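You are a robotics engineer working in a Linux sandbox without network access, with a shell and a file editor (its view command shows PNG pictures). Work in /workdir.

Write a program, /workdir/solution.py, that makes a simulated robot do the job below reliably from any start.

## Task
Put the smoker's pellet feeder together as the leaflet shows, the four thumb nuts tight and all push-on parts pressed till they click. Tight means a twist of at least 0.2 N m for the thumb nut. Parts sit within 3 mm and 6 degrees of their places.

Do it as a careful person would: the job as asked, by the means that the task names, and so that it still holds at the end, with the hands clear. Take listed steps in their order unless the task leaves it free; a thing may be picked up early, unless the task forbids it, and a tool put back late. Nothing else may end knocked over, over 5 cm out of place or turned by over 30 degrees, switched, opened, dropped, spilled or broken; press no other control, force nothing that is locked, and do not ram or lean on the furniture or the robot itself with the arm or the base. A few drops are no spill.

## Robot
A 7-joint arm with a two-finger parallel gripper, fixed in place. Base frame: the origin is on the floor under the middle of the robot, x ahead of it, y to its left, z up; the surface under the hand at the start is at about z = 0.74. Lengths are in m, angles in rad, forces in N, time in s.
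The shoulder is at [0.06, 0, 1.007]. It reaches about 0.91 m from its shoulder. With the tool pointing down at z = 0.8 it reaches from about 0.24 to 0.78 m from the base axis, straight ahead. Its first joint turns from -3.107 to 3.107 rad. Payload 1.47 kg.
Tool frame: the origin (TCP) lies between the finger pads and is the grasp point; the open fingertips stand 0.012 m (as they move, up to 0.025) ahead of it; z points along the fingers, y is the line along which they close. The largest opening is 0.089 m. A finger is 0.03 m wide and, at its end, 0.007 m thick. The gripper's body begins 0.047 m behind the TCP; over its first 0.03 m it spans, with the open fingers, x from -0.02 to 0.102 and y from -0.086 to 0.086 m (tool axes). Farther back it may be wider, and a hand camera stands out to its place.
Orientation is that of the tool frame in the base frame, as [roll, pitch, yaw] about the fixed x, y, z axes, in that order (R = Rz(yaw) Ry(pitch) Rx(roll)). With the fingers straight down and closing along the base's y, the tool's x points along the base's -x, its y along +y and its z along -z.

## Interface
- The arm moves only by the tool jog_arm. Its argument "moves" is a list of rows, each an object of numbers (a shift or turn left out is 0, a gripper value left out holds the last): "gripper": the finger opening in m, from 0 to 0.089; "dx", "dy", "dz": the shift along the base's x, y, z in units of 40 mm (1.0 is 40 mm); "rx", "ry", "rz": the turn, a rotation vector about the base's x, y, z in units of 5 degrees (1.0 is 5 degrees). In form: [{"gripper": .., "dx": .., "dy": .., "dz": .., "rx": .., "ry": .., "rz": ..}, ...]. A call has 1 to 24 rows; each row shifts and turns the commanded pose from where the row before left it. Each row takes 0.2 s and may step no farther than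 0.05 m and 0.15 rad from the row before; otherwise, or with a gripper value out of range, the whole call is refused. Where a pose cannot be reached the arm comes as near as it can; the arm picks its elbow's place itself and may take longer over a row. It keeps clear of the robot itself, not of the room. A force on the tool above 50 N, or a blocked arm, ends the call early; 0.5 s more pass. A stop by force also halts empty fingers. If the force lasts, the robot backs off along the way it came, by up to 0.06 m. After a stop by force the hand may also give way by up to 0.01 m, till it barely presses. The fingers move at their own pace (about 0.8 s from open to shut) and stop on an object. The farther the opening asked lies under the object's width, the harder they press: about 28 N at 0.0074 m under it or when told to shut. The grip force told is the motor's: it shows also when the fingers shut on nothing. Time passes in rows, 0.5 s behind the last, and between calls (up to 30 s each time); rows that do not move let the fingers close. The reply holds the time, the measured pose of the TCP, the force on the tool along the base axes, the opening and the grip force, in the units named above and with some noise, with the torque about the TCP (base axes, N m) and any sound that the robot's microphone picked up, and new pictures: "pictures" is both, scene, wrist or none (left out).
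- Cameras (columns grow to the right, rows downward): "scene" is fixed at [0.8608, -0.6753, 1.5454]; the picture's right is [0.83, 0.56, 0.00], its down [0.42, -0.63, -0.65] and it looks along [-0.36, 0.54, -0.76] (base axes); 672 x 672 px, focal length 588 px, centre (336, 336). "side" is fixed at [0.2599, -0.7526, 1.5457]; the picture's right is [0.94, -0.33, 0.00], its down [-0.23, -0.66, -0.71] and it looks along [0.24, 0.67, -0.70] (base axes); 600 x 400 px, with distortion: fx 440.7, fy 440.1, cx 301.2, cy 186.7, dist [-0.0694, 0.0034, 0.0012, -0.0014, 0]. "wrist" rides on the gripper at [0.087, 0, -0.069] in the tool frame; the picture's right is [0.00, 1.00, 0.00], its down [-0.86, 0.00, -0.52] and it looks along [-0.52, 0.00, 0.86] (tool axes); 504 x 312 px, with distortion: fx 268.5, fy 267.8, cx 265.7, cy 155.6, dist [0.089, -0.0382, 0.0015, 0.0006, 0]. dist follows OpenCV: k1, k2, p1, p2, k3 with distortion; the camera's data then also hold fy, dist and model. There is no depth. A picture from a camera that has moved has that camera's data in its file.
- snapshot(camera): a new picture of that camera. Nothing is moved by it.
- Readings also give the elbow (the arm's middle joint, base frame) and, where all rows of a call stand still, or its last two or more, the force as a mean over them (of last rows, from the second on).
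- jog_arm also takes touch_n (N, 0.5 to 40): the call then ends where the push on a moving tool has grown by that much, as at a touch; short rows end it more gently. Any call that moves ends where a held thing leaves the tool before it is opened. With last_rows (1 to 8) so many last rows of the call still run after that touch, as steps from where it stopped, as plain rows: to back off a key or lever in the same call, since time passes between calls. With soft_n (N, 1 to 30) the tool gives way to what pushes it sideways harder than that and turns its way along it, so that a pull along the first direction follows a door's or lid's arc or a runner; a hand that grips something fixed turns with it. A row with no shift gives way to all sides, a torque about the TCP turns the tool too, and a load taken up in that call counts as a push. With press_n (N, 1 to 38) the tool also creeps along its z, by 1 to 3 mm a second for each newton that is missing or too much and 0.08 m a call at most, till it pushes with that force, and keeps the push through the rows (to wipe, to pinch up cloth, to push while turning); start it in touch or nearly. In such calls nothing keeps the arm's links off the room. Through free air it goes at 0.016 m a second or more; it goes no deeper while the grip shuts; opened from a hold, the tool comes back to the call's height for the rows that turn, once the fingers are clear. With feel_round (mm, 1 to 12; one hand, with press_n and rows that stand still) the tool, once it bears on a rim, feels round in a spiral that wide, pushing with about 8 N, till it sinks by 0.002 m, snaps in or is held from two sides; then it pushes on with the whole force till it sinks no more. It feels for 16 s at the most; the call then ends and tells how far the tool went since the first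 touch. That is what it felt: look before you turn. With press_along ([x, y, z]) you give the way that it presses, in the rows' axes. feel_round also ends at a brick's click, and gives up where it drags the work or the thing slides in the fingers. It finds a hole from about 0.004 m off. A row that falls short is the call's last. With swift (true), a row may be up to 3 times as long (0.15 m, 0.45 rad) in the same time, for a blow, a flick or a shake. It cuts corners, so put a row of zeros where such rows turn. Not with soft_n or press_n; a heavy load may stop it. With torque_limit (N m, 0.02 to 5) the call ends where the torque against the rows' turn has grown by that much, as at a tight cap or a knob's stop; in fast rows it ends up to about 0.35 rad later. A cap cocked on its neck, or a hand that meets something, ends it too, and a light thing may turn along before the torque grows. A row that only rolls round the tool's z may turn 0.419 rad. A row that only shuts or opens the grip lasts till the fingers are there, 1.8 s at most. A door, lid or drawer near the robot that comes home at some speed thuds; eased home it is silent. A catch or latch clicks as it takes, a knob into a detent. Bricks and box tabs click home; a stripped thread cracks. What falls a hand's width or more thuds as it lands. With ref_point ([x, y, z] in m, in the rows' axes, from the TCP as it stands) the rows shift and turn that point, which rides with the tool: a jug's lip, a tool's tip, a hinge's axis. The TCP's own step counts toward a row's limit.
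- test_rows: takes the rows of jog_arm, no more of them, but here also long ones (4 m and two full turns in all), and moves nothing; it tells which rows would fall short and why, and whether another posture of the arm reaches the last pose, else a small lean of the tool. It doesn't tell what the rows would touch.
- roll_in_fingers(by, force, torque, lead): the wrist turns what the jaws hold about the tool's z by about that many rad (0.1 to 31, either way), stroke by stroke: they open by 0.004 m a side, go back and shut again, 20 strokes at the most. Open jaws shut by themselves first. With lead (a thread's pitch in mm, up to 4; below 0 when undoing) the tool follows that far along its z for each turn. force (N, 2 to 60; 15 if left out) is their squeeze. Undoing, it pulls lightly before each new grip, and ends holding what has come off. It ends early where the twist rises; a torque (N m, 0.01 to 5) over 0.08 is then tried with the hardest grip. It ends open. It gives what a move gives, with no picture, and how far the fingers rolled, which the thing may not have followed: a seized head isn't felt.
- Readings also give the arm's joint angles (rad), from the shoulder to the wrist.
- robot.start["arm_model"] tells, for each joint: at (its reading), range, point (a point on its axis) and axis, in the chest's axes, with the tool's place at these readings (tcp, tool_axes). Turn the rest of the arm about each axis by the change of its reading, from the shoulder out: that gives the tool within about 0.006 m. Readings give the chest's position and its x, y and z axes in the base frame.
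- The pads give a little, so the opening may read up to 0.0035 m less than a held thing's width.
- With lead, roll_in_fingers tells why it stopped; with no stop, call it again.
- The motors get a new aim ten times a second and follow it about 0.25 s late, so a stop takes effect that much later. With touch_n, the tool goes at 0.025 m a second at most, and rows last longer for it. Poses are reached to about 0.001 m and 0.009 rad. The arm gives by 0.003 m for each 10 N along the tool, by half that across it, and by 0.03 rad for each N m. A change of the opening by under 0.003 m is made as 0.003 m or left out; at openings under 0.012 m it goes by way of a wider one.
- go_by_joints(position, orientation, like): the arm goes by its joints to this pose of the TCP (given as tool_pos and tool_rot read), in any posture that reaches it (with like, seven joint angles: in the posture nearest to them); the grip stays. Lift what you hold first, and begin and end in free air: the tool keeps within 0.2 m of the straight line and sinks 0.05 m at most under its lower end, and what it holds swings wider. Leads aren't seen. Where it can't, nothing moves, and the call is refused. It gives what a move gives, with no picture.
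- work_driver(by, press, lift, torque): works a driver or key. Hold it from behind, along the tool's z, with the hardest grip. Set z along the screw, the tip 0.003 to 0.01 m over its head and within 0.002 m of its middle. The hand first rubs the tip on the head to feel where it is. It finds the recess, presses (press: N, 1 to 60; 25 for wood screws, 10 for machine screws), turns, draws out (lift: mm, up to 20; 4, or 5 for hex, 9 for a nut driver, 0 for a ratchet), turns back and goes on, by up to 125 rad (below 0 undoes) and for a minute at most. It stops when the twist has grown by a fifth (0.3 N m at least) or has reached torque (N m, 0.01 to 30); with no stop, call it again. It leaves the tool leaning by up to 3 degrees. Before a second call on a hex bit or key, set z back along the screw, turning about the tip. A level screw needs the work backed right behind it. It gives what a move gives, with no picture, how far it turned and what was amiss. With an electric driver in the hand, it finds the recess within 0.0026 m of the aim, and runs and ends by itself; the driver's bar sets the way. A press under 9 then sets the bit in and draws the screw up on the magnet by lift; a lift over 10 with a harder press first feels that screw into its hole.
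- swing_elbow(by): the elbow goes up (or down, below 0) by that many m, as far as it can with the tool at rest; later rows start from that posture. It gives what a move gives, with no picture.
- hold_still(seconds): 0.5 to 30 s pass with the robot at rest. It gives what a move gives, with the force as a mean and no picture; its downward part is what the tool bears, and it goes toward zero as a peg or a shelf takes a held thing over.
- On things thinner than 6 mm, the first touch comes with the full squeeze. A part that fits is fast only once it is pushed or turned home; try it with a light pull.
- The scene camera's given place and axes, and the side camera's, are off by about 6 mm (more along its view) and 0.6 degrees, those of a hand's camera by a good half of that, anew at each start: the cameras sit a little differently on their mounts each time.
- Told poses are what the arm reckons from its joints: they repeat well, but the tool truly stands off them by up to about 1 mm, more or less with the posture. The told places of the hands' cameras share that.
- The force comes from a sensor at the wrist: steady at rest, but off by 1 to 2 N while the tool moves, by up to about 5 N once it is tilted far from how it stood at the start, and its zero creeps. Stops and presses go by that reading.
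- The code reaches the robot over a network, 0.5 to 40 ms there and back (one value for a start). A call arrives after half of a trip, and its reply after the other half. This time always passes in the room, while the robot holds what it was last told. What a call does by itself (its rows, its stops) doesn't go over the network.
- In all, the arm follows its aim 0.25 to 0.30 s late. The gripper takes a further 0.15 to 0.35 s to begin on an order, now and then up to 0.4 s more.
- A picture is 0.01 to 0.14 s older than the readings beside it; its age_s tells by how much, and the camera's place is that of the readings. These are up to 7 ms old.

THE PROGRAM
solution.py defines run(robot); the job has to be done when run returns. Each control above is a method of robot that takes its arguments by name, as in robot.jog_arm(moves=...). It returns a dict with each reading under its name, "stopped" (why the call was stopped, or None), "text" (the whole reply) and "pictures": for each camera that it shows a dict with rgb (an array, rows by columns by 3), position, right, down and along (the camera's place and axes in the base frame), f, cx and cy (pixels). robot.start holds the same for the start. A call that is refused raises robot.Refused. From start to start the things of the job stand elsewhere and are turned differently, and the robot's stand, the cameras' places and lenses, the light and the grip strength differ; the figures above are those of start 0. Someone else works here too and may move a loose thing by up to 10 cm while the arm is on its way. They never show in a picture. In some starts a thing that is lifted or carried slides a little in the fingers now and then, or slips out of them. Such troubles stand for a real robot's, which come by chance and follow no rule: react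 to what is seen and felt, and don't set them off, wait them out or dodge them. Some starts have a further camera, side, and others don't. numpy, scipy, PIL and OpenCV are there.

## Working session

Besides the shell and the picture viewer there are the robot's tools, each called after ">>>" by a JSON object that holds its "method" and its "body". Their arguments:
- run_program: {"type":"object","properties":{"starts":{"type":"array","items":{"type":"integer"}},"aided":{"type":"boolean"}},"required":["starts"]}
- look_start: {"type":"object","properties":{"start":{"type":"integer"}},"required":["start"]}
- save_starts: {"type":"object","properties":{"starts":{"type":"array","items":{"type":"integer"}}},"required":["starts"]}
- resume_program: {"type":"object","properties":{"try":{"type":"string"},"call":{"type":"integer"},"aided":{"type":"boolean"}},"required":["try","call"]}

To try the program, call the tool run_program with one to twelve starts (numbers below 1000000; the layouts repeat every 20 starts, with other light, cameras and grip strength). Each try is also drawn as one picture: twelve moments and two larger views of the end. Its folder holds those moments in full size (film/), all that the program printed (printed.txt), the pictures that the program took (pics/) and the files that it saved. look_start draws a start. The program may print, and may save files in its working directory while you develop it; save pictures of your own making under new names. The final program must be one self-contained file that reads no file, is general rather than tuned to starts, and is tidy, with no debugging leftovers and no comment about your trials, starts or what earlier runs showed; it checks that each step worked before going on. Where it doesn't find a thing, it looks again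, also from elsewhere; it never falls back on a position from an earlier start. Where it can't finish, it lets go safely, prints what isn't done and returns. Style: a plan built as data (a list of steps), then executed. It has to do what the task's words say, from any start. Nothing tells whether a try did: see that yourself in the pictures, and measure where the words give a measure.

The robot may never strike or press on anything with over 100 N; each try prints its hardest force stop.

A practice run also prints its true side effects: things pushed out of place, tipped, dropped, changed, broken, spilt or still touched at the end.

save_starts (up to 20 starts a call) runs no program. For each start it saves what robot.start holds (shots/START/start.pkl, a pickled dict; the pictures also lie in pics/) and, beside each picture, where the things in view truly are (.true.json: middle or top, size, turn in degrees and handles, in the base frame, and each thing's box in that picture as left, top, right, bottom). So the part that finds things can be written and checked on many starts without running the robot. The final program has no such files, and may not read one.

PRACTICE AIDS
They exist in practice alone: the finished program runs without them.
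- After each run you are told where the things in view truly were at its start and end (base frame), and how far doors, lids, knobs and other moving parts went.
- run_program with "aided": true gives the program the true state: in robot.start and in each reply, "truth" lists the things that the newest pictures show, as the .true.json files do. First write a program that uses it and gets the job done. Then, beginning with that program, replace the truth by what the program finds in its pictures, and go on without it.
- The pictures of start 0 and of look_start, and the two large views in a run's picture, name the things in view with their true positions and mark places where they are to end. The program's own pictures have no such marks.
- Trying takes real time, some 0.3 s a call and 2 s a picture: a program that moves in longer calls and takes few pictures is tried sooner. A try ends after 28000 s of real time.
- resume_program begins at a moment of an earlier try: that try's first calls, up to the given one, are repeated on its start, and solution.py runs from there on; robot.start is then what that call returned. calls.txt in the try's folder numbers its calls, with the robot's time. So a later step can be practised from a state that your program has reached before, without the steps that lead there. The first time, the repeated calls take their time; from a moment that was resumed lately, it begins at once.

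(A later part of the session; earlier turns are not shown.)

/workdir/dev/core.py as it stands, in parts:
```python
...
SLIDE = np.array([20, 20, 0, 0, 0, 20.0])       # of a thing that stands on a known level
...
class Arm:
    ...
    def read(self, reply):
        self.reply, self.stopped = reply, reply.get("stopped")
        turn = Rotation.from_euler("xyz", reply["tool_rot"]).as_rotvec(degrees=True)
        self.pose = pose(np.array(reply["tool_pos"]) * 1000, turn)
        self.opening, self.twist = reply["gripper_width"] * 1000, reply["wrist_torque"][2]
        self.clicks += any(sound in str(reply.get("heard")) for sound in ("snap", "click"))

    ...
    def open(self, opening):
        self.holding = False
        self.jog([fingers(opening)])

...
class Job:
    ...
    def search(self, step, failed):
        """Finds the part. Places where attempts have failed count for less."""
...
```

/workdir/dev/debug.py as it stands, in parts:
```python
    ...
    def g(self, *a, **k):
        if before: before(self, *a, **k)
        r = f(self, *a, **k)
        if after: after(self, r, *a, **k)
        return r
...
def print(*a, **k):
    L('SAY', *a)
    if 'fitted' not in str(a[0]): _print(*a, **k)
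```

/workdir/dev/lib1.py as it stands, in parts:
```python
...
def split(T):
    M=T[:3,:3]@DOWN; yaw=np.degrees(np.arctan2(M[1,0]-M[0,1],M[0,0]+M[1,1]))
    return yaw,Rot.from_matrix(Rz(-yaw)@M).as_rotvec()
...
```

>>> {"method": "run_program", "body": {"starts": [12,13,14,15,16,17,18,19,26,27,28,24], "aided": true}}

```text
start 12: the program ran to its end; ended at 1173 s after 534 calls; force stops 0; side effects: none; picture: runs/020_start12/film.png
truly, at the start (base frame, m): fire pot middle [0.447, 0.257, 0.761], turned -85.0 degrees; burn grate middle [0.578, 0.232, 0.769], turned -118.0 degrees; auger middle [0.707, 0.068, 0.769], turned -92.0 degrees; trough cover middle [0.696, 0.266, 0.759], turned -92.0 degrees; feed throat middle [0.613, 0.401, 0.766], turned -91.0 degrees; finger guard middle [0.534, 0.345, 0.757], turned -107.0 degrees; gear motor middle [0.707, -0.245, 0.803], turned -102.0 degrees; igniter middle [0.614, -0.416, 0.779], turned -104.0 degrees; bearing cap middle [0.686, -0.115, 0.749], turned -51.0 degrees; coupling clip middle [0.451, -0.145, 0.75], turned -61.0 degrees; cooling fan middle [0.515, -0.229, 0.75], turned -95.0 degrees; fan cowl middle [0.771, -0.381, 0.756], turned -94.0 degrees; thumb nut middle [0.5, -0.357, 0.771], turned -104.0 degrees; thumb nut middle [0.485, -0.416, 0.771], turned -104.0 degrees; thumb nut middle [0.558, -0.372, 0.771], turned -104.0 degrees; thumb nut middle [0.544, -0.43, 0.771], turned -104.0 degrees
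truly, at the end (base frame, m): fire pot middle [0.57, 0.127, 0.77], turned -54.0 degrees; burn grate middle [0.571, 0.128, 0.781], turned -136.0 degrees; auger middle [0.57, 0.005, 0.812], turned -90.0 degrees; trough cover middle [0.57, 0.017, 0.827], turned -90.0 degrees; feed throat middle [0.57, -0.015, 0.861], turned -130.0 degrees; finger guard middle [0.57, -0.015, 0.888], turned -150.0 degrees; gear motor middle [0.57, -0.119, 0.812], turned -90.0 degrees; igniter middle [0.624, 0.152, 0.78], turned -46.0 degrees; bearing cap middle [0.57, -0.052, 0.827], turned -90.0 degrees; coupling clip middle [0.57, -0.082, 0.814], turned -90.0 degrees; cooling fan middle [0.57, -0.129, 0.872], turned -90.0 degrees; fan cowl middle [0.57, -0.129, 0.873], turned -90.0 degrees; thumb nut middle [0.628, -0.128, 0.772], turned -94.0 degrees; thumb nut middle [0.512, -0.128, 0.772], turned 167.0 degrees; thumb nut middle [0.606, 0.058, 0.83], turned -90.0 degrees; thumb nut middle [0.534, 0.058, 0.83], turned -74.0 degrees

start 13: the program ran to its end; ended at 1154 s after 530 calls; force stops 0; side effects: none; picture: runs/020_start13/film.png
truly, at the start (base frame, m): fire pot middle [0.446, 0.228, 0.761], turned -115.0 degrees; burn grate middle [0.551, 0.231, 0.769], turned -123.0 degrees; auger middle [0.727, 0.082, 0.769], turned -114.0 degrees; trough cover middle [0.729, 0.272, 0.759], turned -90.0 degrees; feed throat middle [0.579, 0.434, 0.766], turned -96.0 degrees; finger guard middle [0.605, 0.319, 0.757], turned -117.0 degrees; gear motor middle [0.715, -0.244, 0.803], turned -87.0 degrees; igniter middle [0.637, -0.414, 0.779], turned -97.0 degrees; bearing cap middle [0.729, -0.129, 0.749], turned -92.0 degrees; coupling clip middle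 [0.44, -0.222, 0.75], turned -122.0 degrees; cooling fan middle [0.594, -0.254, 0.75], turned -79.0 degrees; fan cowl middle [0.737, -0.399, 0.756], turned -100.0 degrees; thumb nut middle [0.516, -0.37, 0.771], turned -97.0 degrees; thumb nut middle [0.509, -0.429, 0.771], turned -97.0 degrees; thumb nut middle [0.576, -0.377, 0.771], turned -97.0 degrees; thumb nut middle [0.569, -0.436, 0.771], turned -97.0 degrees
truly, at the end (base frame, m): fire pot middle [0.57, 0.128, 0.77], turned -122.0 degrees; burn grate middle [0.57, 0.127, 0.781], turned -135.0 degrees; auger middle [0.57, 0.005, 0.812], turned -90.0 degrees; trough cover middle [0.57, 0.018, 0.827], turned -90.0 degrees; feed throat middle [0.57, -0.014, 0.861], turned -143.0 degrees; finger guard middle [0.57, -0.014, 0.888], turned -151.0 degrees; gear motor middle [0.57, -0.118, 0.812], turned -90.0 degrees; igniter middle [0.624, 0.152, 0.78], turned -45.0 degrees; bearing cap middle [0.57, -0.052, 0.827], turned -90.0 degrees; coupling clip middle [0.57, -0.081, 0.814], turned -89.0 degrees; cooling fan middle [0.57, -0.128, 0.872], turned -33.0 degrees; fan cowl middle [0.57, -0.128, 0.873], turned -90.0 degrees; thumb nut middle [0.628, -0.128, 0.772], turned -87.0 degrees; thumb nut middle [0.534, 0.058, 0.83], turned -68.0 degrees; thumb nut middle [0.512, -0.128, 0.772], turned -121.0 degrees; thumb nut middle [0.606, 0.058, 0.83], turned -66.0 degrees

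start 14: the program ran to its end; ended at 1139 s after 529 calls; force stops 0; side effects: none; picture: runs/020_start14/film.png
truly, at the start (base frame, m): fire pot middle [0.397, 0.16, 0.761], turned -123.0 degrees; burn grate middle [0.599, 0.231, 0.769], turned -68.0 degrees; auger middle [0.715, -0.021, 0.769], turned -107.0 degrees; trough cover middle [0.711, 0.196, 0.759], turned -85.0 degrees; feed throat middle [0.583, 0.43, 0.766], turned -124.0 degrees; finger guard middle [0.477, 0.323, 0.757], turned -73.0 degrees; gear motor middle [0.72, -0.235, 0.803], turned -88.0 degrees; igniter middle [0.591, -0.401, 0.779], turned -72.0 degrees; bearing cap middle [0.714, -0.153, 0.749], turned -113.0 degrees; coupling clip middle [0.427, -0.145, 0.75], turned -65.0 degrees; cooling fan middle [0.51, -0.251, 0.75], turned -125.0 degrees; fan cowl middle [0.818, -0.34, 0.756], turned -124.0 degrees; thumb nut middle [0.463, -0.411, 0.771], turned -72.0 degrees; thumb nut middle [0.481, -0.468, 0.771], turned -72.0 degrees; thumb nut middle [0.52, -0.393, 0.771], turned -72.0 degrees; thumb nut middle [0.538, -0.45, 0.771], turned -72.0 degrees
truly, at the end (base frame, m): fire pot middle [0.569, 0.128, 0.77], turned -73.0 degrees; burn grate middle [0.571, 0.128, 0.781], turned -90.0 degrees; auger middle [0.57, 0.005, 0.812], turned -90.0 degrees; trough cover middle [0.571, 0.017, 0.827], turned -90.0 degrees; feed throat middle [0.571, -0.015, 0.861], turned -170.0 degrees; finger guard middle [0.571, -0.014, 0.888], turned -88.0 degrees; gear motor middle [0.571, -0.119, 0.812], turned -90.0 degrees; igniter middle [0.624, 0.152, 0.78], turned -27.0 degrees; bearing cap middle [0.57, -0.052, 0.827], turned -91.0 degrees; coupling clip middle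 [0.57, -0.081, 0.814], turned -90.0 degrees; cooling fan middle [0.571, -0.128, 0.872], turned -92.0 degrees; fan cowl middle [0.571, -0.128, 0.873], turned -90.0 degrees; thumb nut middle [0.534, 0.058, 0.83], turned -42.0 degrees; thumb nut middle [0.512, -0.128, 0.772], turned -98.0 degrees; thumb nut middle [0.606, 0.058, 0.83], turned -39.0 degrees; thumb nut middle [0.628, -0.128, 0.772], turned -62.0 degrees

start 15: the program ran to its end; ended at 1165 s after 535 calls; force stops 0; side effects: none; picture: runs/020_start15/film.png
truly, at the start (base frame, m): fire pot middle [0.408, 0.224, 0.761], turned -63.0 degrees; burn grate middle [0.416, 0.346, 0.769], turned -115.0 degrees; auger middle [0.698, 0.028, 0.769], turned -83.0 degrees; trough cover middle [0.747, 0.2, 0.759], turned -83.0 degrees; feed throat middle [0.762, 0.389, 0.766], turned -102.0 degrees; finger guard middle [0.609, 0.327, 0.757], turned -63.0 degrees; gear motor middle [0.717, -0.23, 0.803], turned -84.0 degrees; igniter middle [0.51, -0.369, 0.779], turned -92.0 degrees; bearing cap middle [0.77, -0.117, 0.749], turned -115.0 degrees; coupling clip middle [0.421, -0.13, 0.75], turned -99.0 degrees; cooling fan middle [0.504, -0.243, 0.75], turned -92.0 degrees; fan cowl middle [0.759, -0.351, 0.756], turned -126.0 degrees; thumb nut middle [0.386, -0.335, 0.771], turned -92.0 degrees; thumb nut middle [0.385, -0.395, 0.771], turned -92.0 degrees; thumb nut middle [0.446, -0.337, 0.771], turned -92.0 degrees; thumb nut middle [0.445, -0.397, 0.771], turned -92.0 degrees
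truly, at the end (base frame, m): fire pot middle [0.569, 0.128, 0.77], turned -51.0 degrees; burn grate middle [0.57, 0.128, 0.781], turned -135.0 degrees; auger middle [0.57, 0.006, 0.812], turned -90.0 degrees; trough cover middle [0.57, 0.018, 0.827], turned -90.0 degrees; feed throat middle [0.57, -0.013, 0.861], turned -126.0 degrees; finger guard middle [0.571, -0.013, 0.888], turned -90.0 degrees; gear motor middle [0.571, -0.119, 0.812], turned -90.0 degrees; igniter middle [0.624, 0.152, 0.78], turned -33.0 degrees; bearing cap middle [0.57, -0.052, 0.827], turned -90.0 degrees; coupling clip middle [0.57, -0.082, 0.814], turned -89.0 degrees; cooling fan middle [0.571, -0.129, 0.872], turned -89.0 degrees; fan cowl middle [0.571, -0.129, 0.873], turned -90.0 degrees; thumb nut middle [0.512, -0.128, 0.772], turned -121.0 degrees; thumb nut middle [0.606, 0.058, 0.83], turned -60.0 degrees; thumb nut middle [0.628, -0.128, 0.772], turned -84.0 degrees; thumb nut middle [0.534, 0.058, 0.83], turned -57.0 degrees

start 16: the program ran to its end; ended at 1255 s after 595 calls; force stops 0; side effects: none; picture: runs/020_start16/film.png
truly, at the start (base frame, m): fire pot middle [0.573, 0.229, 0.761], turned -78.0 degrees; burn grate middle [0.451, 0.33, 0.769], turned -59.0 degrees; auger middle [0.741, 0.019, 0.769], turned -91.0 degrees; trough cover middle [0.707, 0.269, 0.759], turned -100.0 degrees; feed throat middle [0.609, 0.445, 0.766], turned -91.0 degrees; finger guard middle [0.568, 0.351, 0.757], turned -116.0 degrees; gear motor middle [0.694, -0.234, 0.803], turned -93.0 degrees; igniter middle [0.621, -0.391, 0.779], turned -79.0 degrees; bearing cap middle [0.715, -0.122, 0.749], turned -68.0 degrees; coupling clip middle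 [0.398, -0.227, 0.75], turned -103.0 degrees; cooling fan middle [0.53, -0.241, 0.75], turned -63.0 degrees; fan cowl middle [0.842, -0.305, 0.756], turned -58.0 degrees; thumb nut middle [0.492, -0.387, 0.771], turned -79.0 degrees; thumb nut middle [0.504, -0.445, 0.771], turned -79.0 degrees; thumb nut middle [0.551, -0.375, 0.771], turned -79.0 degrees; thumb nut middle [0.563, -0.434, 0.771], turned -79.0 degrees
truly, at the end (base frame, m): fire pot middle [0.57, 0.127, 0.77], turned -67.0 degrees; burn grate middle [0.571, 0.127, 0.781], turned -84.0 degrees; auger middle [0.57, 0.005, 0.812], turned -90.0 degrees; trough cover middle [0.57, 0.018, 0.827], turned -90.0 degrees; feed throat middle [0.57, -0.014, 0.861], turned -130.0 degrees; finger guard middle [0.571, -0.014, 0.888], turned -150.0 degrees; gear motor middle [0.57, -0.119, 0.812], turned -90.0 degrees; igniter middle [0.624, 0.152, 0.78], turned -31.0 degrees; bearing cap middle [0.569, -0.052, 0.827], turned -89.0 degrees; coupling clip middle [0.57, -0.082, 0.814], turned -89.0 degrees; cooling fan middle [0.57, -0.129, 0.872], turned -30.0 degrees; fan cowl middle [0.57, -0.129, 0.873], turned -25.0 degrees; thumb nut middle [0.627, -0.128, 0.772], turned -80.0 degrees; thumb nut middle [0.511, -0.128, 0.772], turned -65.0 degrees; thumb nut middle [0.534, 0.058, 0.83], turned -62.0 degrees; thumb nut middle [0.606, 0.058, 0.83], turned -40.0 degrees
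trouble at call 247 it slipped out of the fingers
trouble at call 347 the fingers didn't close on it rightly

start 17: the program ran to its end; ended at 1169 s after 534 calls; force stops 0; side effects: none; picture: runs/020_start17/film.png
truly, at the start (base frame, m): fire pot middle [0.44, 0.238, 0.761], turned -122.0 degrees; burn grate middle [0.528, 0.29, 0.769], turned -96.0 degrees; auger middle [0.758, 0.049, 0.769], turned -85.0 degrees; trough cover middle [0.755, 0.261, 0.759], turned -91.0 degrees; feed throat middle [0.801, 0.377, 0.766], turned -113.0 degrees; finger guard middle [0.613, 0.324, 0.757], turned -63.0 degrees; gear motor middle [0.68, -0.25, 0.803], turned -82.0 degrees; igniter middle [0.586, -0.432, 0.779], turned -101.0 degrees; bearing cap middle [0.691, -0.124, 0.749], turned -104.0 degrees; coupling clip middle [0.407, -0.207, 0.75], turned -122.0 degrees; cooling fan middle [0.547, -0.275, 0.75], turned -70.0 degrees; fan cowl middle [0.736, -0.396, 0.756], turned -124.0 degrees; thumb nut middle [0.469, -0.378, 0.771], turned -101.0 degrees; thumb nut middle [0.458, -0.437, 0.771], turned -101.0 degrees; thumb nut middle [0.528, -0.39, 0.771], turned -101.0 degrees; thumb nut middle [0.517, -0.449, 0.771], turned -101.0 degrees
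truly, at the end (base frame, m): fire pot middle [0.571, 0.128, 0.77], turned -129.0 degrees; burn grate middle [0.572, 0.128, 0.781], turned -134.0 degrees; auger middle [0.57, 0.006, 0.812], turned -90.0 degrees; trough cover middle [0.569, 0.018, 0.827], turned -91.0 degrees; feed throat middle [0.569, -0.013, 0.861], turned -148.0 degrees; finger guard middle [0.569, -0.013, 0.888], turned -90.0 degrees; gear motor middle [0.57, -0.119, 0.812], turned -89.0 degrees; igniter middle [0.624, 0.152, 0.78], turned -47.0 degrees; bearing cap middle [0.57, -0.052, 0.827], turned -89.0 degrees; coupling clip middle [0.57, -0.081, 0.814], turned -89.0 degrees; cooling fan middle [0.57, -0.128, 0.872], turned -29.0 degrees; fan cowl middle [0.57, -0.128, 0.873], turned -89.0 degrees; thumb nut middle [0.512, -0.128, 0.772], turned -133.0 degrees; thumb nut middle [0.534, 0.058, 0.83], turned -66.0 degrees; thumb nut middle [0.606, 0.058, 0.83], turned -72.0 degrees; thumb nut middle [0.628, -0.128, 0.772], turned -86.0 degrees

start 18: the program ran to its end; ended at 1117 s after 509 calls; force stops 0; side effects: none; picture: runs/020_start18/film.png
truly, at the start (base frame, m): fire pot middle [0.385, 0.233, 0.761], turned -61.0 degrees; burn grate middle [0.438, 0.322, 0.769], turned -101.0 degrees; auger middle [0.71, -0.002, 0.769], turned -108.0 degrees; trough cover middle [0.712, 0.229, 0.759], turned -94.0 degrees; feed throat middle [0.769, 0.392, 0.766], turned -107.0 degrees; finger guard middle [0.541, 0.24, 0.757], turned -62.0 degrees; gear motor middle [0.692, -0.241, 0.803], turned -95.0 degrees; igniter middle [0.614, -0.382, 0.779], turned -64.0 degrees; bearing cap middle [0.69, -0.149, 0.749], turned -92.0 degrees; coupling clip middle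 [0.389, -0.229, 0.75], turned -104.0 degrees; cooling fan middle [0.522, -0.217, 0.75], turned -103.0 degrees; fan cowl middle [0.725, -0.361, 0.756], turned -94.0 degrees; thumb nut middle [0.489, -0.411, 0.771], turned -64.0 degrees; thumb nut middle [0.516, -0.465, 0.771], turned -64.0 degrees; thumb nut middle [0.543, -0.384, 0.771], turned -64.0 degrees; thumb nut middle [0.569, -0.438, 0.771], turned -64.0 degrees
truly, at the end (base frame, m): fire pot middle [0.57, 0.128, 0.77], turned -32.0 degrees; burn grate middle [0.57, 0.128, 0.781], turned -135.0 degrees; auger middle [0.57, 0.005, 0.812], turned -90.0 degrees; trough cover middle [0.57, 0.017, 0.827], turned -90.0 degrees; feed throat middle [0.571, -0.015, 0.861], turned -136.0 degrees; finger guard middle [0.572, -0.015, 0.888], turned -90.0 degrees; gear motor middle [0.57, -0.119, 0.812], turned -90.0 degrees; igniter middle [0.624, 0.152, 0.78], turned -24.0 degrees; bearing cap middle [0.57, -0.052, 0.827], turned -90.0 degrees; coupling clip middle [0.57, -0.081, 0.814], turned -90.0 degrees; cooling fan middle [0.57, -0.128, 0.872], turned -90.0 degrees; fan cowl middle [0.57, -0.128, 0.873], turned -90.0 degrees; thumb nut middle [0.534, 0.058, 0.83], turned -31.0 degrees; thumb nut middle [0.628, -0.128, 0.772], turned -44.0 degrees; thumb nut middle [0.606, 0.058, 0.83], turned -31.0 degrees; thumb nut middle [0.512, -0.128, 0.772], turned -102.0 degrees

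start 19: the program ran to its end; ended at 1141 s after 538 calls; force stops 0; side effects: none; picture: runs/020_start19/film.png
truly, at the start (base frame, m): fire pot middle [0.464, 0.235, 0.761], turned -122.0 degrees; burn grate middle [0.55, 0.383, 0.769], turned -97.0 degrees; auger middle [0.724, 0.007, 0.769], turned -103.0 degrees; trough cover middle [0.733, 0.267, 0.759], turned -74.0 degrees; feed throat middle [0.634, 0.423, 0.766], turned -110.0 degrees; finger guard middle [0.605, 0.273, 0.757], turned -74.0 degrees; gear motor middle [0.68, -0.24, 0.803], turned -85.0 degrees; igniter middle [0.629, -0.429, 0.779], turned -103.0 degrees; bearing cap middle [0.735, -0.128, 0.749], turned -72.0 degrees; coupling clip middle [0.422, -0.159, 0.75], turned -81.0 degrees; cooling fan middle [0.553, -0.276, 0.75], turned -86.0 degrees; fan cowl middle [0.795, -0.365, 0.756], turned -75.0 degrees; thumb nut middle [0.514, -0.372, 0.771], turned -103.0 degrees; thumb nut middle [0.501, -0.43, 0.771], turned -103.0 degrees; thumb nut middle [0.573, -0.385, 0.771], turned -103.0 degrees; thumb nut middle [0.559, -0.444, 0.771], turned -103.0 degrees
truly, at the end (base frame, m): fire pot middle [0.571, 0.127, 0.77], turned -88.0 degrees; burn grate middle [0.572, 0.128, 0.781], turned -89.0 degrees; auger middle [0.57, 0.006, 0.812], turned -90.0 degrees; trough cover middle [0.57, 0.017, 0.827], turned -91.0 degrees; feed throat middle [0.569, -0.014, 0.861], turned -152.0 degrees; finger guard middle [0.569, -0.013, 0.888], turned -90.0 degrees; gear motor middle [0.571, -0.119, 0.812], turned -90.0 degrees; igniter middle [0.624, 0.152, 0.78], turned -64.0 degrees; bearing cap middle [0.57, -0.052, 0.827], turned -90.0 degrees; coupling clip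 middle [0.571, -0.081, 0.814], turned -90.0 degrees; cooling fan middle [0.571, -0.128, 0.872], turned -88.0 degrees; fan cowl middle [0.571, -0.128, 0.873], turned -90.0 degrees; thumb nut middle [0.606, 0.058, 0.83], turned -76.0 degrees; thumb nut middle [0.512, -0.128, 0.772], turned -135.0 degrees; thumb nut middle [0.628, -0.128, 0.772], turned -108.0 degrees; thumb nut middle [0.534, 0.058, 0.83], turned -67.0 degrees

start 26: the program ran to its end; ended at 448 s after 227 calls; force stops 0; side effects: none; picture: runs/020_start26/film.png
truly, at the start (base frame, m): fire pot middle [0.438, 0.215, 0.761], turned -72.0 degrees; burn grate middle [0.525, 0.377, 0.769], turned -78.0 degrees; auger middle [0.713, -0.001, 0.769], turned -95.0 degrees; trough cover middle [0.701, 0.248, 0.759], turned -92.0 degrees; feed throat middle [0.615, 0.395, 0.766], turned -117.0 degrees; finger guard middle [0.535, 0.227, 0.757], turned -124.0 degrees; gear motor middle [0.675, -0.242, 0.803], turned -92.0 degrees; igniter middle [0.611, -0.395, 0.779], turned -76.0 degrees; bearing cap middle [0.698, -0.14, 0.749], turned -66.0 degrees; coupling clip middle [0.429, -0.131, 0.75], turned -94.0 degrees; cooling fan middle [0.497, -0.275, 0.75], turned -107.0 degrees; fan cowl middle [0.745, -0.352, 0.756], turned -116.0 degrees; thumb nut middle [0.482, -0.396, 0.771], turned -76.0 degrees; thumb nut middle [0.497, -0.454, 0.771], turned -76.0 degrees; thumb nut middle [0.541, -0.381, 0.771], turned -76.0 degrees; thumb nut middle [0.555, -0.44, 0.771], turned -76.0 degrees
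truly, at the end (base frame, m): fire pot middle [0.57, 0.128, 0.77], turned -66.0 degrees; burn grate middle [0.571, 0.129, 0.781], turned -89.0 degrees; auger middle [0.57, 0.005, 0.812], turned -90.0 degrees; trough cover middle [0.701, 0.248, 0.759], turned -92.0 degrees; feed throat middle [0.615, 0.395, 0.766], turned -117.0 degrees; finger guard middle [0.535, 0.227, 0.757], turned -124.0 degrees; gear motor middle [0.675, -0.242, 0.803], turned -92.0 degrees; igniter middle [0.624, 0.152, 0.78], turned -26.0 degrees; bearing cap middle [0.695, -0.2, 0.749], turned -59.0 degrees; coupling clip middle [0.429, -0.131, 0.75], turned -94.0 degrees; cooling fan middle [0.497, -0.275, 0.75], turned -107.0 degrees; fan cowl middle [0.745, -0.352, 0.756], turned -116.0 degrees; thumb nut middle [0.482, -0.396, 0.771], turned -76.0 degrees; thumb nut middle [0.497, -0.454, 0.771], turned -76.0 degrees; thumb nut middle [0.541, -0.381, 0.771], turned -76.0 degrees; thumb nut middle [0.555, -0.44, 0.771], turned -76.0 degrees
trouble at call 127 it isn't where it was
trouble at call 132 the hand can't get at it
trouble at call 137 the hand can't get at it
trouble at call 158 the hand can't get at it
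trouble at call 163 the hand can't get at it
trouble at call 168 the hand can't get at it
trouble at call 190 the hand can't get at it
trouble at call 195 the hand can't get at it
trouble at call 200 the hand can't get at it
trouble at call 227 it doesn't stay in its place
bearing cap: it doesn't stay in its place
not done: bearing cap, trough cover, thumb nut, thumb nut, gear motor, thumb nut, thumb nut, coupling clip, cooling fan, fan cowl, feed throat, finger guard

start 27: the program ran to its end; ended at 1472 s after 684 calls; force stops 0; side effects: none; picture: runs/020_start27/film.png
truly, at the start (base frame, m): fire pot middle [0.564, 0.226, 0.761], turned -120.0 degrees; burn grate middle [0.439, 0.295, 0.769], turned -121.0 degrees; auger middle [0.715, 0.067, 0.769], turned -110.0 degrees; trough cover middle [0.698, 0.254, 0.759], turned -80.0 degrees; feed throat middle [0.599, 0.448, 0.766], turned -105.0 degrees; finger guard middle [0.582, 0.36, 0.757], turned -72.0 degrees; gear motor middle [0.706, -0.241, 0.803], turned -81.0 degrees; igniter middle [0.53, -0.439, 0.779], turned -120.0 degrees; bearing cap middle [0.742, -0.153, 0.749], turned -110.0 degrees; coupling clip middle [0.506, -0.218, 0.75], turned -113.0 degrees; cooling fan middle [0.438, -0.22, 0.75], turned -110.0 degrees; fan cowl middle [0.707, -0.384, 0.756], turned -78.0 degrees; thumb nut middle [0.437, -0.351, 0.771], turned -120.0 degrees; thumb nut middle [0.407, -0.403, 0.771], turned -120.0 degrees; thumb nut middle [0.489, -0.381, 0.771], turned -120.0 degrees; thumb nut middle [0.459, -0.433, 0.771], turned -120.0 degrees
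truly, at the end (base frame, m): fire pot middle [0.57, 0.128, 0.77], turned -103.0 degrees; burn grate middle [0.571, 0.128, 0.781], turned -159.0 degrees; auger middle [0.57, 0.005, 0.812], turned -90.0 degrees; trough cover middle [0.569, 0.018, 0.827], turned -90.0 degrees; feed throat middle [0.57, -0.013, 0.861], turned -145.0 degrees; finger guard middle [0.571, -0.012, 0.888], turned -75.0 degrees; gear motor middle [0.57, -0.119, 0.812], turned -90.0 degrees; igniter middle [0.624, 0.152, 0.78], turned -57.0 degrees; bearing cap middle [0.57, -0.052, 0.827], turned -90.0 degrees; coupling clip middle [0.57, -0.081, 0.814], turned -90.0 degrees; cooling fan middle [0.57, -0.128, 0.872], turned -89.0 degrees; fan cowl middle [0.57, -0.128, 0.873], turned -89.0 degrees; thumb nut middle [0.512, -0.128, 0.772], turned 165.0 degrees; thumb nut middle [0.628, -0.128, 0.772], turned -107.0 degrees; thumb nut middle [0.606, 0.058, 0.83], turned -85.0 degrees; thumb nut middle [0.534, 0.058, 0.83], turned -87.0 degrees
trouble at call 308 it doesn't go into its seat
trouble at call 567 the fingers didn't close on it rightly
trouble at call 592 the fingers didn't close on it rightly
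trouble at call 617 the fingers didn't close on it rightly

start 28: the program ran to its end; ended at 1158 s after 537 calls; force stops 0; side effects: none; picture: runs/020_start28/film.png
truly, at the start (base frame, m): fire pot middle [0.462, 0.258, 0.761], turned -58.0 degrees; burn grate middle [0.464, 0.367, 0.769], turned -108.0 degrees; auger middle [0.686, 0.047, 0.769], turned -90.0 degrees; trough cover middle [0.73, 0.219, 0.759], turned -89.0 degrees; feed throat middle [0.733, 0.366, 0.766], turned -103.0 degrees; finger guard middle [0.563, 0.316, 0.757], turned -83.0 degrees; gear motor middle [0.702, -0.249, 0.803], turned -84.0 degrees; igniter middle [0.627, -0.434, 0.779], turned -109.0 degrees; bearing cap middle [0.69, -0.145, 0.749], turned -88.0 degrees; coupling clip middle [0.439, -0.267, 0.75], turned -75.0 degrees; cooling fan middle [0.44, -0.125, 0.75], turned -120.0 degrees; fan cowl middle [0.83, -0.349, 0.756], turned -120.0 degrees; thumb nut middle [0.518, -0.366, 0.771], turned -109.0 degrees; thumb nut middle [0.499, -0.423, 0.771], turned -109.0 degrees; thumb nut middle [0.575, -0.385, 0.771], turned -109.0 degrees; thumb nut middle [0.556, -0.442, 0.771], turned -109.0 degrees
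truly, at the end (base frame, m): fire pot middle [0.57, 0.127, 0.77], turned -32.0 degrees; burn grate middle [0.571, 0.128, 0.781], turned -135.0 degrees; auger middle [0.57, 0.005, 0.812], turned -90.0 degrees; trough cover middle [0.57, 0.018, 0.827], turned -90.0 degrees; feed throat middle [0.571, -0.014, 0.861], turned -137.0 degrees; finger guard middle [0.571, -0.014, 0.888], turned -91.0 degrees; gear motor middle [0.57, -0.119, 0.812], turned -90.0 degrees; igniter middle [0.624, 0.152, 0.78], turned -46.0 degrees; bearing cap middle [0.57, -0.052, 0.827], turned -90.0 degrees; coupling clip middle [0.57, -0.082, 0.814], turned -91.0 degrees; cooling fan middle [0.57, -0.129, 0.872], turned -90.0 degrees; fan cowl middle [0.57, -0.129, 0.873], turned -90.0 degrees; thumb nut middle [0.512, -0.128, 0.772], turned -126.0 degrees; thumb nut middle [0.606, 0.058, 0.83], turned -61.0 degrees; thumb nut middle [0.628, -0.128, 0.772], turned -104.0 degrees; thumb nut middle [0.534, 0.058, 0.83], turned -68.0 degrees

start 24: the program ran to its end; ended at 1124 s after 522 calls; force stops 0; side effects: none; picture: runs/020_start24/film.png
truly, at the start (base frame, m): fire pot middle [0.497, 0.262, 0.761], turned -130.0 degrees; burn grate middle [0.433, 0.371, 0.769], turned -115.0 degrees; auger middle [0.758, 0.05, 0.769], turned -88.0 degrees; trough cover middle [0.778, 0.263, 0.759], turned -98.0 degrees; feed throat middle [0.594, 0.419, 0.766], turned -68.0 degrees; finger guard middle [0.63, 0.323, 0.757], turned -105.0 degrees; gear motor middle [0.682, -0.239, 0.803], turned -82.0 degrees; igniter middle [0.613, -0.384, 0.779], turned -88.0 degrees; bearing cap middle [0.716, -0.108, 0.749], turned -88.0 degrees; coupling clip middle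 [0.402, -0.2, 0.75], turned -59.0 degrees; cooling fan middle [0.555, -0.253, 0.75], turned -113.0 degrees; fan cowl middle [0.721, -0.387, 0.756], turned -118.0 degrees; thumb nut middle [0.487, -0.357, 0.771], turned -88.0 degrees; thumb nut middle [0.489, -0.417, 0.771], turned -88.0 degrees; thumb nut middle [0.547, -0.355, 0.771], turned -88.0 degrees; thumb nut middle [0.549, -0.415, 0.771], turned -88.0 degrees
truly, at the end (base frame, m): fire pot middle [0.57, 0.128, 0.77], turned -105.0 degrees; burn grate middle [0.572, 0.128, 0.781], turned -135.0 degrees; auger middle [0.57, 0.006, 0.812], turned -90.0 degrees; trough cover middle [0.57, 0.018, 0.827], turned -90.0 degrees; feed throat middle [0.57, -0.014, 0.861], turned -103.0 degrees; finger guard middle [0.57, -0.014, 0.888], turned -150.0 degrees; gear motor middle [0.57, -0.119, 0.812], turned -89.0 degrees; igniter middle [0.624, 0.152, 0.78], turned -31.0 degrees; bearing cap middle [0.57, -0.052, 0.827], turned -90.0 degrees; coupling clip middle [0.57, -0.081, 0.814], turned -89.0 degrees; cooling fan middle [0.57, -0.128, 0.872], turned -88.0 degrees; fan cowl middle [0.57, -0.128, 0.873], turned -89.0 degrees; thumb nut middle [0.512, -0.128, 0.772], turned -98.0 degrees; thumb nut middle [0.606, 0.058, 0.83], turned -48.0 degrees; thumb nut middle [0.628, -0.128, 0.772], turned -87.0 degrees; thumb nut middle [0.534, 0.058, 0.83], turned -63.0 degrees
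```

```bash
cd /workdir; cat > dev/sm <<'E'
#!/bin/bash
# sm RUNPREFIX : one summary line per start
for d in /workdir/runs/$1_start*; do python3 - $d <<'P'
import sys,re
d=sys.argv[1]; L=open(d+'/log.txt').read().split('\n'); out=[]; step=''; g=[]
for i,l in enumerate(L):
    if l.startswith('STEP'): step=l.split(' cpu')[0].split()[-1]
    m=re.search(r' g(\d+) ',l)
    if m and int(m.group(1))>5: g.append(int(m.group(1)))
    if l.startswith(' TWIST'): out.append('T'+l.split()[1][1:])
    if l.startswith(' SLIDE'): out.append('\n    %s L%d%s'%(step,i+1,re.sub(' +',' ',l)))
    if l.startswith('TROUBLE'): out.append('\n    %s L%d %s'%(step,i+1,l[8:]))
    if 'feel_round' in l: out.append('FR:%s L%d'%(step,i+1))
    m=re.search(r"'heard': (.*?)[,}]",l)
    if m: out.append(step+':'+re.sub(r"[\[\]'\"]",'',m.group(1)).split()[-1]+('(top)' if re.search(r' w0\.| w-0',l) else ''))
print(d.split('_')[-1],'g',sorted(g)[len(g)//2] if g else 0,' '.join(out))
P
done
E
chmod +x dev/sm; dev/sm 020
```

```text
start12 g 28 igniter:snap cap:snap T.30 T.35 T.30 T.27 clip:snap(top) fan:snap(top) cowl:snap
start13 g 28 igniter:snap cap:snap T.31 T.30 FR:motor L485 T.32 T.27 clip:snap(top) fan:snap(top) cowl:snap
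start14 g 28 igniter:snap cap:snap T.33 T.27 T.28 T.28 clip:snap(top) FR:fan L733 fan:snap cowl:snap
start15 g 28 igniter:snap cap:snap T.30 T.27 T.29 T.30 clip:snap(top) fan:snap cowl:snap
start16 g 28 igniter:snap FR:grate L174 
    grate L185 SLIDE [ 0.06 -0.02 4.8 ] [-0. -0. -0.] cap:snap T.37 nut:thud(top) 
    nut L427 it slipped out of the fingers T.29 
    nut L578 the fingers didn't close on it rightly 
    nut L610 SLIDE [-0.08 -0.02 -1.8 ] [ 0. -0. 0.] T.27 T.32 clip:snap(top) fan:snap(top) cowl:snap
start17 g 28 igniter:snap cap:snap T.27 T.27 FR:motor L485 T.27 T.31 clip:snap(top) fan:snap(top) cowl:snap
start18 g 28 igniter:snap cap:snap T.28 T.30 T.27 T.27 clip:snap(top) fan:snap cowl:snap
start19 g 28 igniter:snap cap:snap T.31 T.27 T.28 FR:nut L616 T.27 clip:snap(top) fan:snap(top) cowl:snap
start24 g 28 igniter:snap cap:snap T.27 T.35 FR:motor L479 T.36 T.29 clip:snap(top) fan:snap cowl:snap
start26 g 28 igniter:snap 
    cap L228 it isn't where it was 
    cap L236 the hand can't get at it 
    cap L244 the hand can't get at it 
    cap L268 the hand can't get at it 
    cap L276 the hand can't get at it 
    cap L284 the hand can't get at it 
    cap L308 the hand can't get at it 
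    cap L316 the hand can't get at it 
    cap L324 the hand can't get at it 
    cap L359 it doesn't stay in its place
start27 g 28 igniter:snap cap:snap T.27 T.33 
    motor L471 SLIDE [0.03 0.01 5.4 ] [-0. 0. 0.] FR:motor L482 FR:motor L506 FR:motor L528 
    motor L537 it doesn't go into its seat T.28 T.32 clip:snap(top) FR:fan L857 fan:snap cowl:snap 
    throat L941 the fingers didn't close on it rightly 
    throat L976 the fingers didn't close on it rightly 
    throat L1011 the fingers didn't close on it rightly FR:guard L1109
start28 g 28 igniter:snap cap:snap T.31 T.31 T.32 T.28 clip:snap(top) fan:snap cowl:snap
```

```bash
cd /workdir; W=135 dev/lg 020_start16 418 440; echo ...; W=135 dev/lg 020_start16 562 612 | grep -v "^ #.*g0 $"; echo; echo 27; W=135 dev/lg 020_start27 466 560 | grep -v "^ feel"
```

```text
 #242 490.2 [563.5 -433.8 804.2] y165.1 l0.2 F [-0.3,-0.1,0.7] Mz 0.0 w39.7 g0 
 shut
 #243 491.6 [563.5 -433.8 804.2] y165.1 l0.2 F [-0.5,-0.1,0.8] Mz 0.0 w25.9 g28 
 look 61 call 244 truth [563. -434. 771.] -79.0
 took thumb nut [563. -433.5 752. ] y-1.7 t0.0 s0.80 hold [-0.51 0.05 52.21]
 feel [0. 0. 30.] 13
 #245 493.8 [563.3 -434.3 834.5] y165.1 l0.2 F [-0.6,-0.5,-0.5] Mz -0.01 w25.9 g28 
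 #246 497.2 [596.2 -60.7 932.4] y189.7 l0.1 F [0.0,0.0,0.5] Mz 0.0 w0.0 g23 S14: the held thing left the tool; the commanded pose is no
TROUBLE it slipped out of the fingers
 search
 #248 500.0 [564.3 -117.1 964. ] y166.5 l31.1 F [0.0,-1.5,1.1] Mz 0.09 w88.8 g0 
 look 62 call 249 truth [588. -121. 768.] -49.0
 #250 502.0 [562.1 14.4 964.6] y181.1 l31.1 F [-0.5,-1.7,1.0] Mz 0.1 w88.8 g0 
 look 63 call 251 truth [588. -121. 768.] -49.0
 SEARCH -> thumb nut [588.4 -121. 748.9] y11.9 t0.0 s0.84
 #252 511.9 [588.8 -121.1 901.5] y135.0 l0.1 F [0.1,-0.5,0.7] Mz 0.01 w40.3 g0 
 look 64 call 253 truth [588. -121. 768.] -49.0
 #254 513.5 [588.8 -121. 852.1] y135.0 l0.1 F [-0.4,-0.1,0.6] Mz 0.0 w40.3 g0 
 look 65 call 255 truth [588. -121. 768.] -49.0
...
 #335 675.1 [511.4 -418.2 896. ] y82.4 l0.2 F [-0.2,0.3,0.6] Mz -0.02 w40.3 g0 {'out of reach,approached as far as the arm can': 'row 1
 #337 676.8 [512.3 -418.7 892.4] y82.5 l0.2 F [-0.1,-0.3,0.6] Mz -0.01 w40.3 g0 {'out of reach,approached as far as the arm can': 'row 
 #339 678.5 [511.4 -420.1 889.6] y81.9 l0.2 F [-0.3,0.3,0.5] Mz -0.01 w40.3 g0 {'out of reach,approached as far as the arm can': 'row 1
 feel [0. 0. -35.] 5
 shut
 #343 684.1 [511.7 -419.5 854.2] y81.9 l0.2 F [-0.4,0.1,0.8] Mz 0.0 w0.0 g21 
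 look 78 call 344 truth [504. -445. 771.] -79.0
 open 40
TROUBLE the fingers didn't close on it rightly
 search
 look 79 call 349 truth [504. -445. 771.] -79.0
 look 80 call 351 truth [504. -445. 771.] -79.0
 SEARCH -> thumb nut [502.8 -444.4 748.8] y6.2 t3.1 s0.79
 look 81 call 354 truth [504. -445. 771.] -79.0
 look 82 call 356 truth [504. -445. 771.] -79.0
 approach thumb nut [503.4 -444.9 748.8] y6.2 t3.1 s0.79 cost 9.5 True
 feel [-0.13 -0.14 -35. ] 5
 shut
 #360 717.5 [505.3 -446.1 802.1] y-29.9 l0.5 F [-0.1,0.1,1.1] Mz -0.01 w25.9 g27 
 look 83 call 361 truth [504. -445. 771.] -79.0
 took thumb nut [503.7 -445.4 749.1] y9.9 t3.1 s0.79 hold [1.48 0.18 53.03]
 feel [0. 0. 30.] 13
 #362 719.8 [505.7 -445.9 832.4] y-29.9 l0.5 F [0.0,0.1,0.0] Mz -0.02 w25.9 g28 
 #363 722.7 [510.5 -128.2 869.1] y5.3 l2.8 F [-0.4,-0.2,0.0] Mz 0.0 w25.9 g27 
 look 84 call 364 truth [511. -128. 838.] -44.0
 seat [512.95 -128.54 752.17] housing [569.75 -0.01 739.67] -89.47
 #365 725.1 [511.9 -128.1 825.8] y5.8 l2.7 F [0.1,0.1,0.1] Mz -0.01 w25.9 g27 
 look 85 call 366 truth [512. -128. 795.] -43.0
 SLIDE [-0.08 -0.02 -1.8 ] [0. -0. 0.]
 seat [513.41 -128.4 752.17] housing [569.92 0.26 739.67] -89.34
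 #367 726.8 [512.3 -128.1 821.2] y5.8 l2.7 F [-0.2,0.0,-0.1] Mz -0.02 w25.9 g28 

27
 #278 578.1 [570.9 -128.2 975.6] y158.4 l0.3 F [-0.2,0.4,-5.6] Mz 0.0 w55.6 g28 
 look 67 call 279 truth [571. -119. 922.] -89.0
 seat [569.86 -127.5 748.36] housing [568.48 0.49 739.36] -89.38
 #280 581.8 [570.7 -127.6 888.3] y158.4 l0.3 F [-0.1,0.0,-5.4] Mz 0.0 w55.6 g28 
 look 68 call 281 truth [570. -119. 829.] -86.0
 SLIDE [0.03 0.01 5.4 ] [-0. 0. 0.]
 seat [569.56 -127.43 748.36] housing [568.38 0.57 739.36] -89.47
 #282 585.2 [570.5 -127.6 890.9] y158.4 l0.3 F [0.2,0.4,-6.0] Mz 0.0 w55.6 g28 
 gap 19.9 off [0.2 0.22]
 #283 586.5 [570.8 -127.6 887.9] y158.4 l0.3 F [0.1,0.5,-5.1] Mz 0.0 w55.6 g28 S4 touch was asked; the commanded pose now lies on the r
 gap 16.9 off [0.55 0.33]
 gap 16.9 off [0.55 0.33]
 #284 587.9 [570.8 -127.6 887.9] y158.4 l0.3 F [0.2,0.4,-5.4] Mz 0.0 w55.6 g28 S4 touch was asked; the commanded pose now lies on the r
 gap 16.9 off [0.5 0.22]
 #285 605.0 [572.5 -132.6 885.9] y159.2 l0.9 F [1.5,-0.9,1.6] Mz 0.03 w55.6 g28 {'the tool went since the first touch': [0.0014,-0.0051
 #286 606.1 [572.9 -132.6 885.6] y159.2 l0.6 F [3.6,-0.7,-2.9] Mz 0.0 w55.6 g28 S3 touch was asked; the commanded pose now lies on the 
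 gap 14.6 off [1.83 -5.44]
 gap 14.6 off [1.83 -5.44]
 #287 607.6 [573. -132.9 885.6] y159.2 l0.6 F [3.4,-0.7,-2.8] Mz 0.01 w55.6 g28 S5 touch was asked; the commanded pose now lies on the 
 gap 14.6 off [1.97 -5.63]
 #288 608.7 [568.9 -126.5 894.2] y158.2 l0.6 F [0.1,0.6,-5.9] Mz 0.01 w55.6 g28 
 look 69 call 289 truth [569. -117. 836.] -86.0
 seat [569.57 -127.47 748.36] housing [568.36 0.52 739.36] -89.46
 #290 611.7 [569. -126.7 891.4] y158.2 l0.5 F [0.0,0.6,-6.0] Mz 0.0 w55.6 g27 
 #291 612.9 [569.7 -127.3 891.4] y158.2 l0.5 F [0.3,0.6,-6.1] Mz 0.0 w55.6 g28 
 #292 614.0 [569.9 -128.6 891.5] y158.2 l0.5 F [0.0,0.6,-5.8] Mz 0.0 w55.6 g28 
 #293 615.2 [570.6 -127.9 891.9] y158.1 l0.5 F [0.1,0.3,-6.1] Mz 0.0 w55.6 g28 
 gap 20.9 off [0.2 0.4]
 #294 616.8 [570.9 -128.2 887.8] y158.2 l0.5 F [0.3,0.4,-4.8] Mz 0.0 w55.6 g27 S5 touch was asked; the commanded pose now lies on the r
 gap 16.8 off [0.5 0.1]
 gap 16.8 off [0.5 0.1]
 #295 618.2 [570.7 -128. 887.8] y158.2 l0.6 F [-0.3,0.5,-4.0] Mz 0.0 w55.6 g28 S5 touch was asked; the commanded pose now lies on the r
 gap 16.8 off [0.07 0.39]
 #296 633.8 [580.2 -131.5 881.3] y157.3 l1.4 F [1.6,-2.1,0.6] Mz -0.21 w55.6 g28 {'the tool went since the first touch': [0.0092,-0.003
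 #297 634.9 [579.8 -131.8 881.5] y157.3 l1.0 F [1.6,-1.2,-2.5] Mz 0.0 w55.6 g28 S3 touch was asked; the commanded pose now lies on the 
 gap 10.5 off [8.1 -5.36]
 gap 10.5 off [8.1 -5.36]
 #298 636.6 [580.6 -131.9 880.9] y157.1 l0.9 F [0.9,-1.5,-4.0] Mz -0.02 w55.6 g28 S6 touch was asked; the commanded pose now lies on th
 gap 9.9 off [9.4 -5.53]
 #299 637.8 [568.5 -125.5 893.5] y158.3 l0.4 F [0.4,0.4,-5.7] Mz 0.0 w55.6 g28 
 #300 638.8 [568.7 -125.8 893.7] y158.3 l0.4 F [0.3,0.5,-5.7] Mz 0.0 w55.6 g27 
 look 70 call 301 truth [568. -117. 835.] -85.0
 seat [569.52 -127.49 748.36] housing [568.33 0.51 739.36] -89.47
 #302 642.2 [570. -128. 891.6] y157.8 l0.4 F [0.3,0.6,-5.9] Mz 0.0 w55.6 g27 
 gap 20.6 off [-0.11 0.23]
 #303 643.6 [570.5 -128.1 888.1] y157.8 l0.5 F [0.7,0.3,-5.9] Mz 0.01 w55.6 g28 S4 touch was asked; the commanded pose now lies on the 
 gap 17.1 off [0.16 0.22]
 gap 17.1 off [0.16 0.22]
 #304 645.1 [570. -127.5 887.6] y157.8 l0.4 F [0.1,0.8,-5.9] Mz 0.0 w55.6 g27 S5 touch was asked; the commanded pose now lies on the ro
 gap 16.6 off [-0.11 0.73]
 #305 658.1 [579.1 -133.5 881.5] y157.9 l0.2 F [4.4,-0.6,0.3] Mz -0.25 w55.6 g27 {'the tool went since the first touch': [0.0088,-0.005
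 #306 659.2 [578.6 -133.1 881.8] y157.9 l0.2 F [3.5,-0.7,-2.7] Mz 0.03 w55.6 g28 S3 touch was asked; the commanded pose now lies on the
 gap 10.8 off [8.72 -5.92]
 gap 10.8 off [8.72 -5.92]
 #307 660.8 [578.5 -133.3 881.7] y158.0 l0.1 F [2.5,-0.3,-2.3] Mz -0.01 w55.6 g28 S6 touch was asked; the commanded pose now lies on th
 gap 10.7 off [8.58 -5.57]
TROUBLE it doesn't go into its seat
 PUT DOWN [707.45 -250.03 739.21] 0.0
 #308 662.8 [577.8 -132.9 911.5] y158.5 l0.1 F [0.6,0.5,-6.0] Mz 0.0 w55.6 g28 
 #309 665.2 [685.4 -241.2 981.5] y166.6 l0.4 F [0.2,0.3,-6.0] Mz 0.01 w55.6 g27 
 look 71 call 310 truth [681. -232. 923.] -77.0
 #311 668.9 [707.5 -249.8 887. ] y166.7 l0.4 F [0.3,0.5,-5.6] Mz 0.0 w55.6 g28 
 #312 672.1 [707.8 -249.6 865. ] y166.6 l0.4 F [0.2,0.2,-5.8] Mz 0.01 w55.6 g28 S13 touch was asked; the commanded pose now lies on the
 open 65
 #313 673.2 [707.3 -249.4 866.3] y166.6 l0.4 F [0.4,0.6,-0.3] Mz 0.01 w65.3 g0 
 #314 675.0 [704.6 -248.7 910.6] y166.6 l0.4 F [0.4,0.4,-0.2] Mz 0.01 w65.3 g0 
 search
 #316 677.4 [672.2 -299.3 963.7] y153.7 l31.1 F [1.2,0.2,0.8] Mz -0.06 w88.7 g0 
 look 72 call 317 truth [705. -240. 803.] -77.0
 #318 679.4 [669.7 -165.6 963.4] y164.2 l31.1 F [1.4,0.2,0.9] Mz -0.04 w88.7 g0 
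 look 73 call 319 truth [705. -240. 803.] -77.0
 SEARCH -> gear motor [706.3 -248.6 739.4] y-77.1 t0.0 s0.75
 #320 695.5 [693.9 -243.5 957. ] y164.8 l0.0 F [0.0,0.0,-0.2] Mz 0.01 w70.0 g0 
 look 74 call 321 truth [705. -240. 803.] -77.0
 #322 697.2 [705.8 -247.4 906.3] y165.3 l0.3 F [0.3,0.4,-0.2] Mz 0.01 w70.0 g0 
 look 75 call 323 truth [705. -240. 803.] -77.0
```

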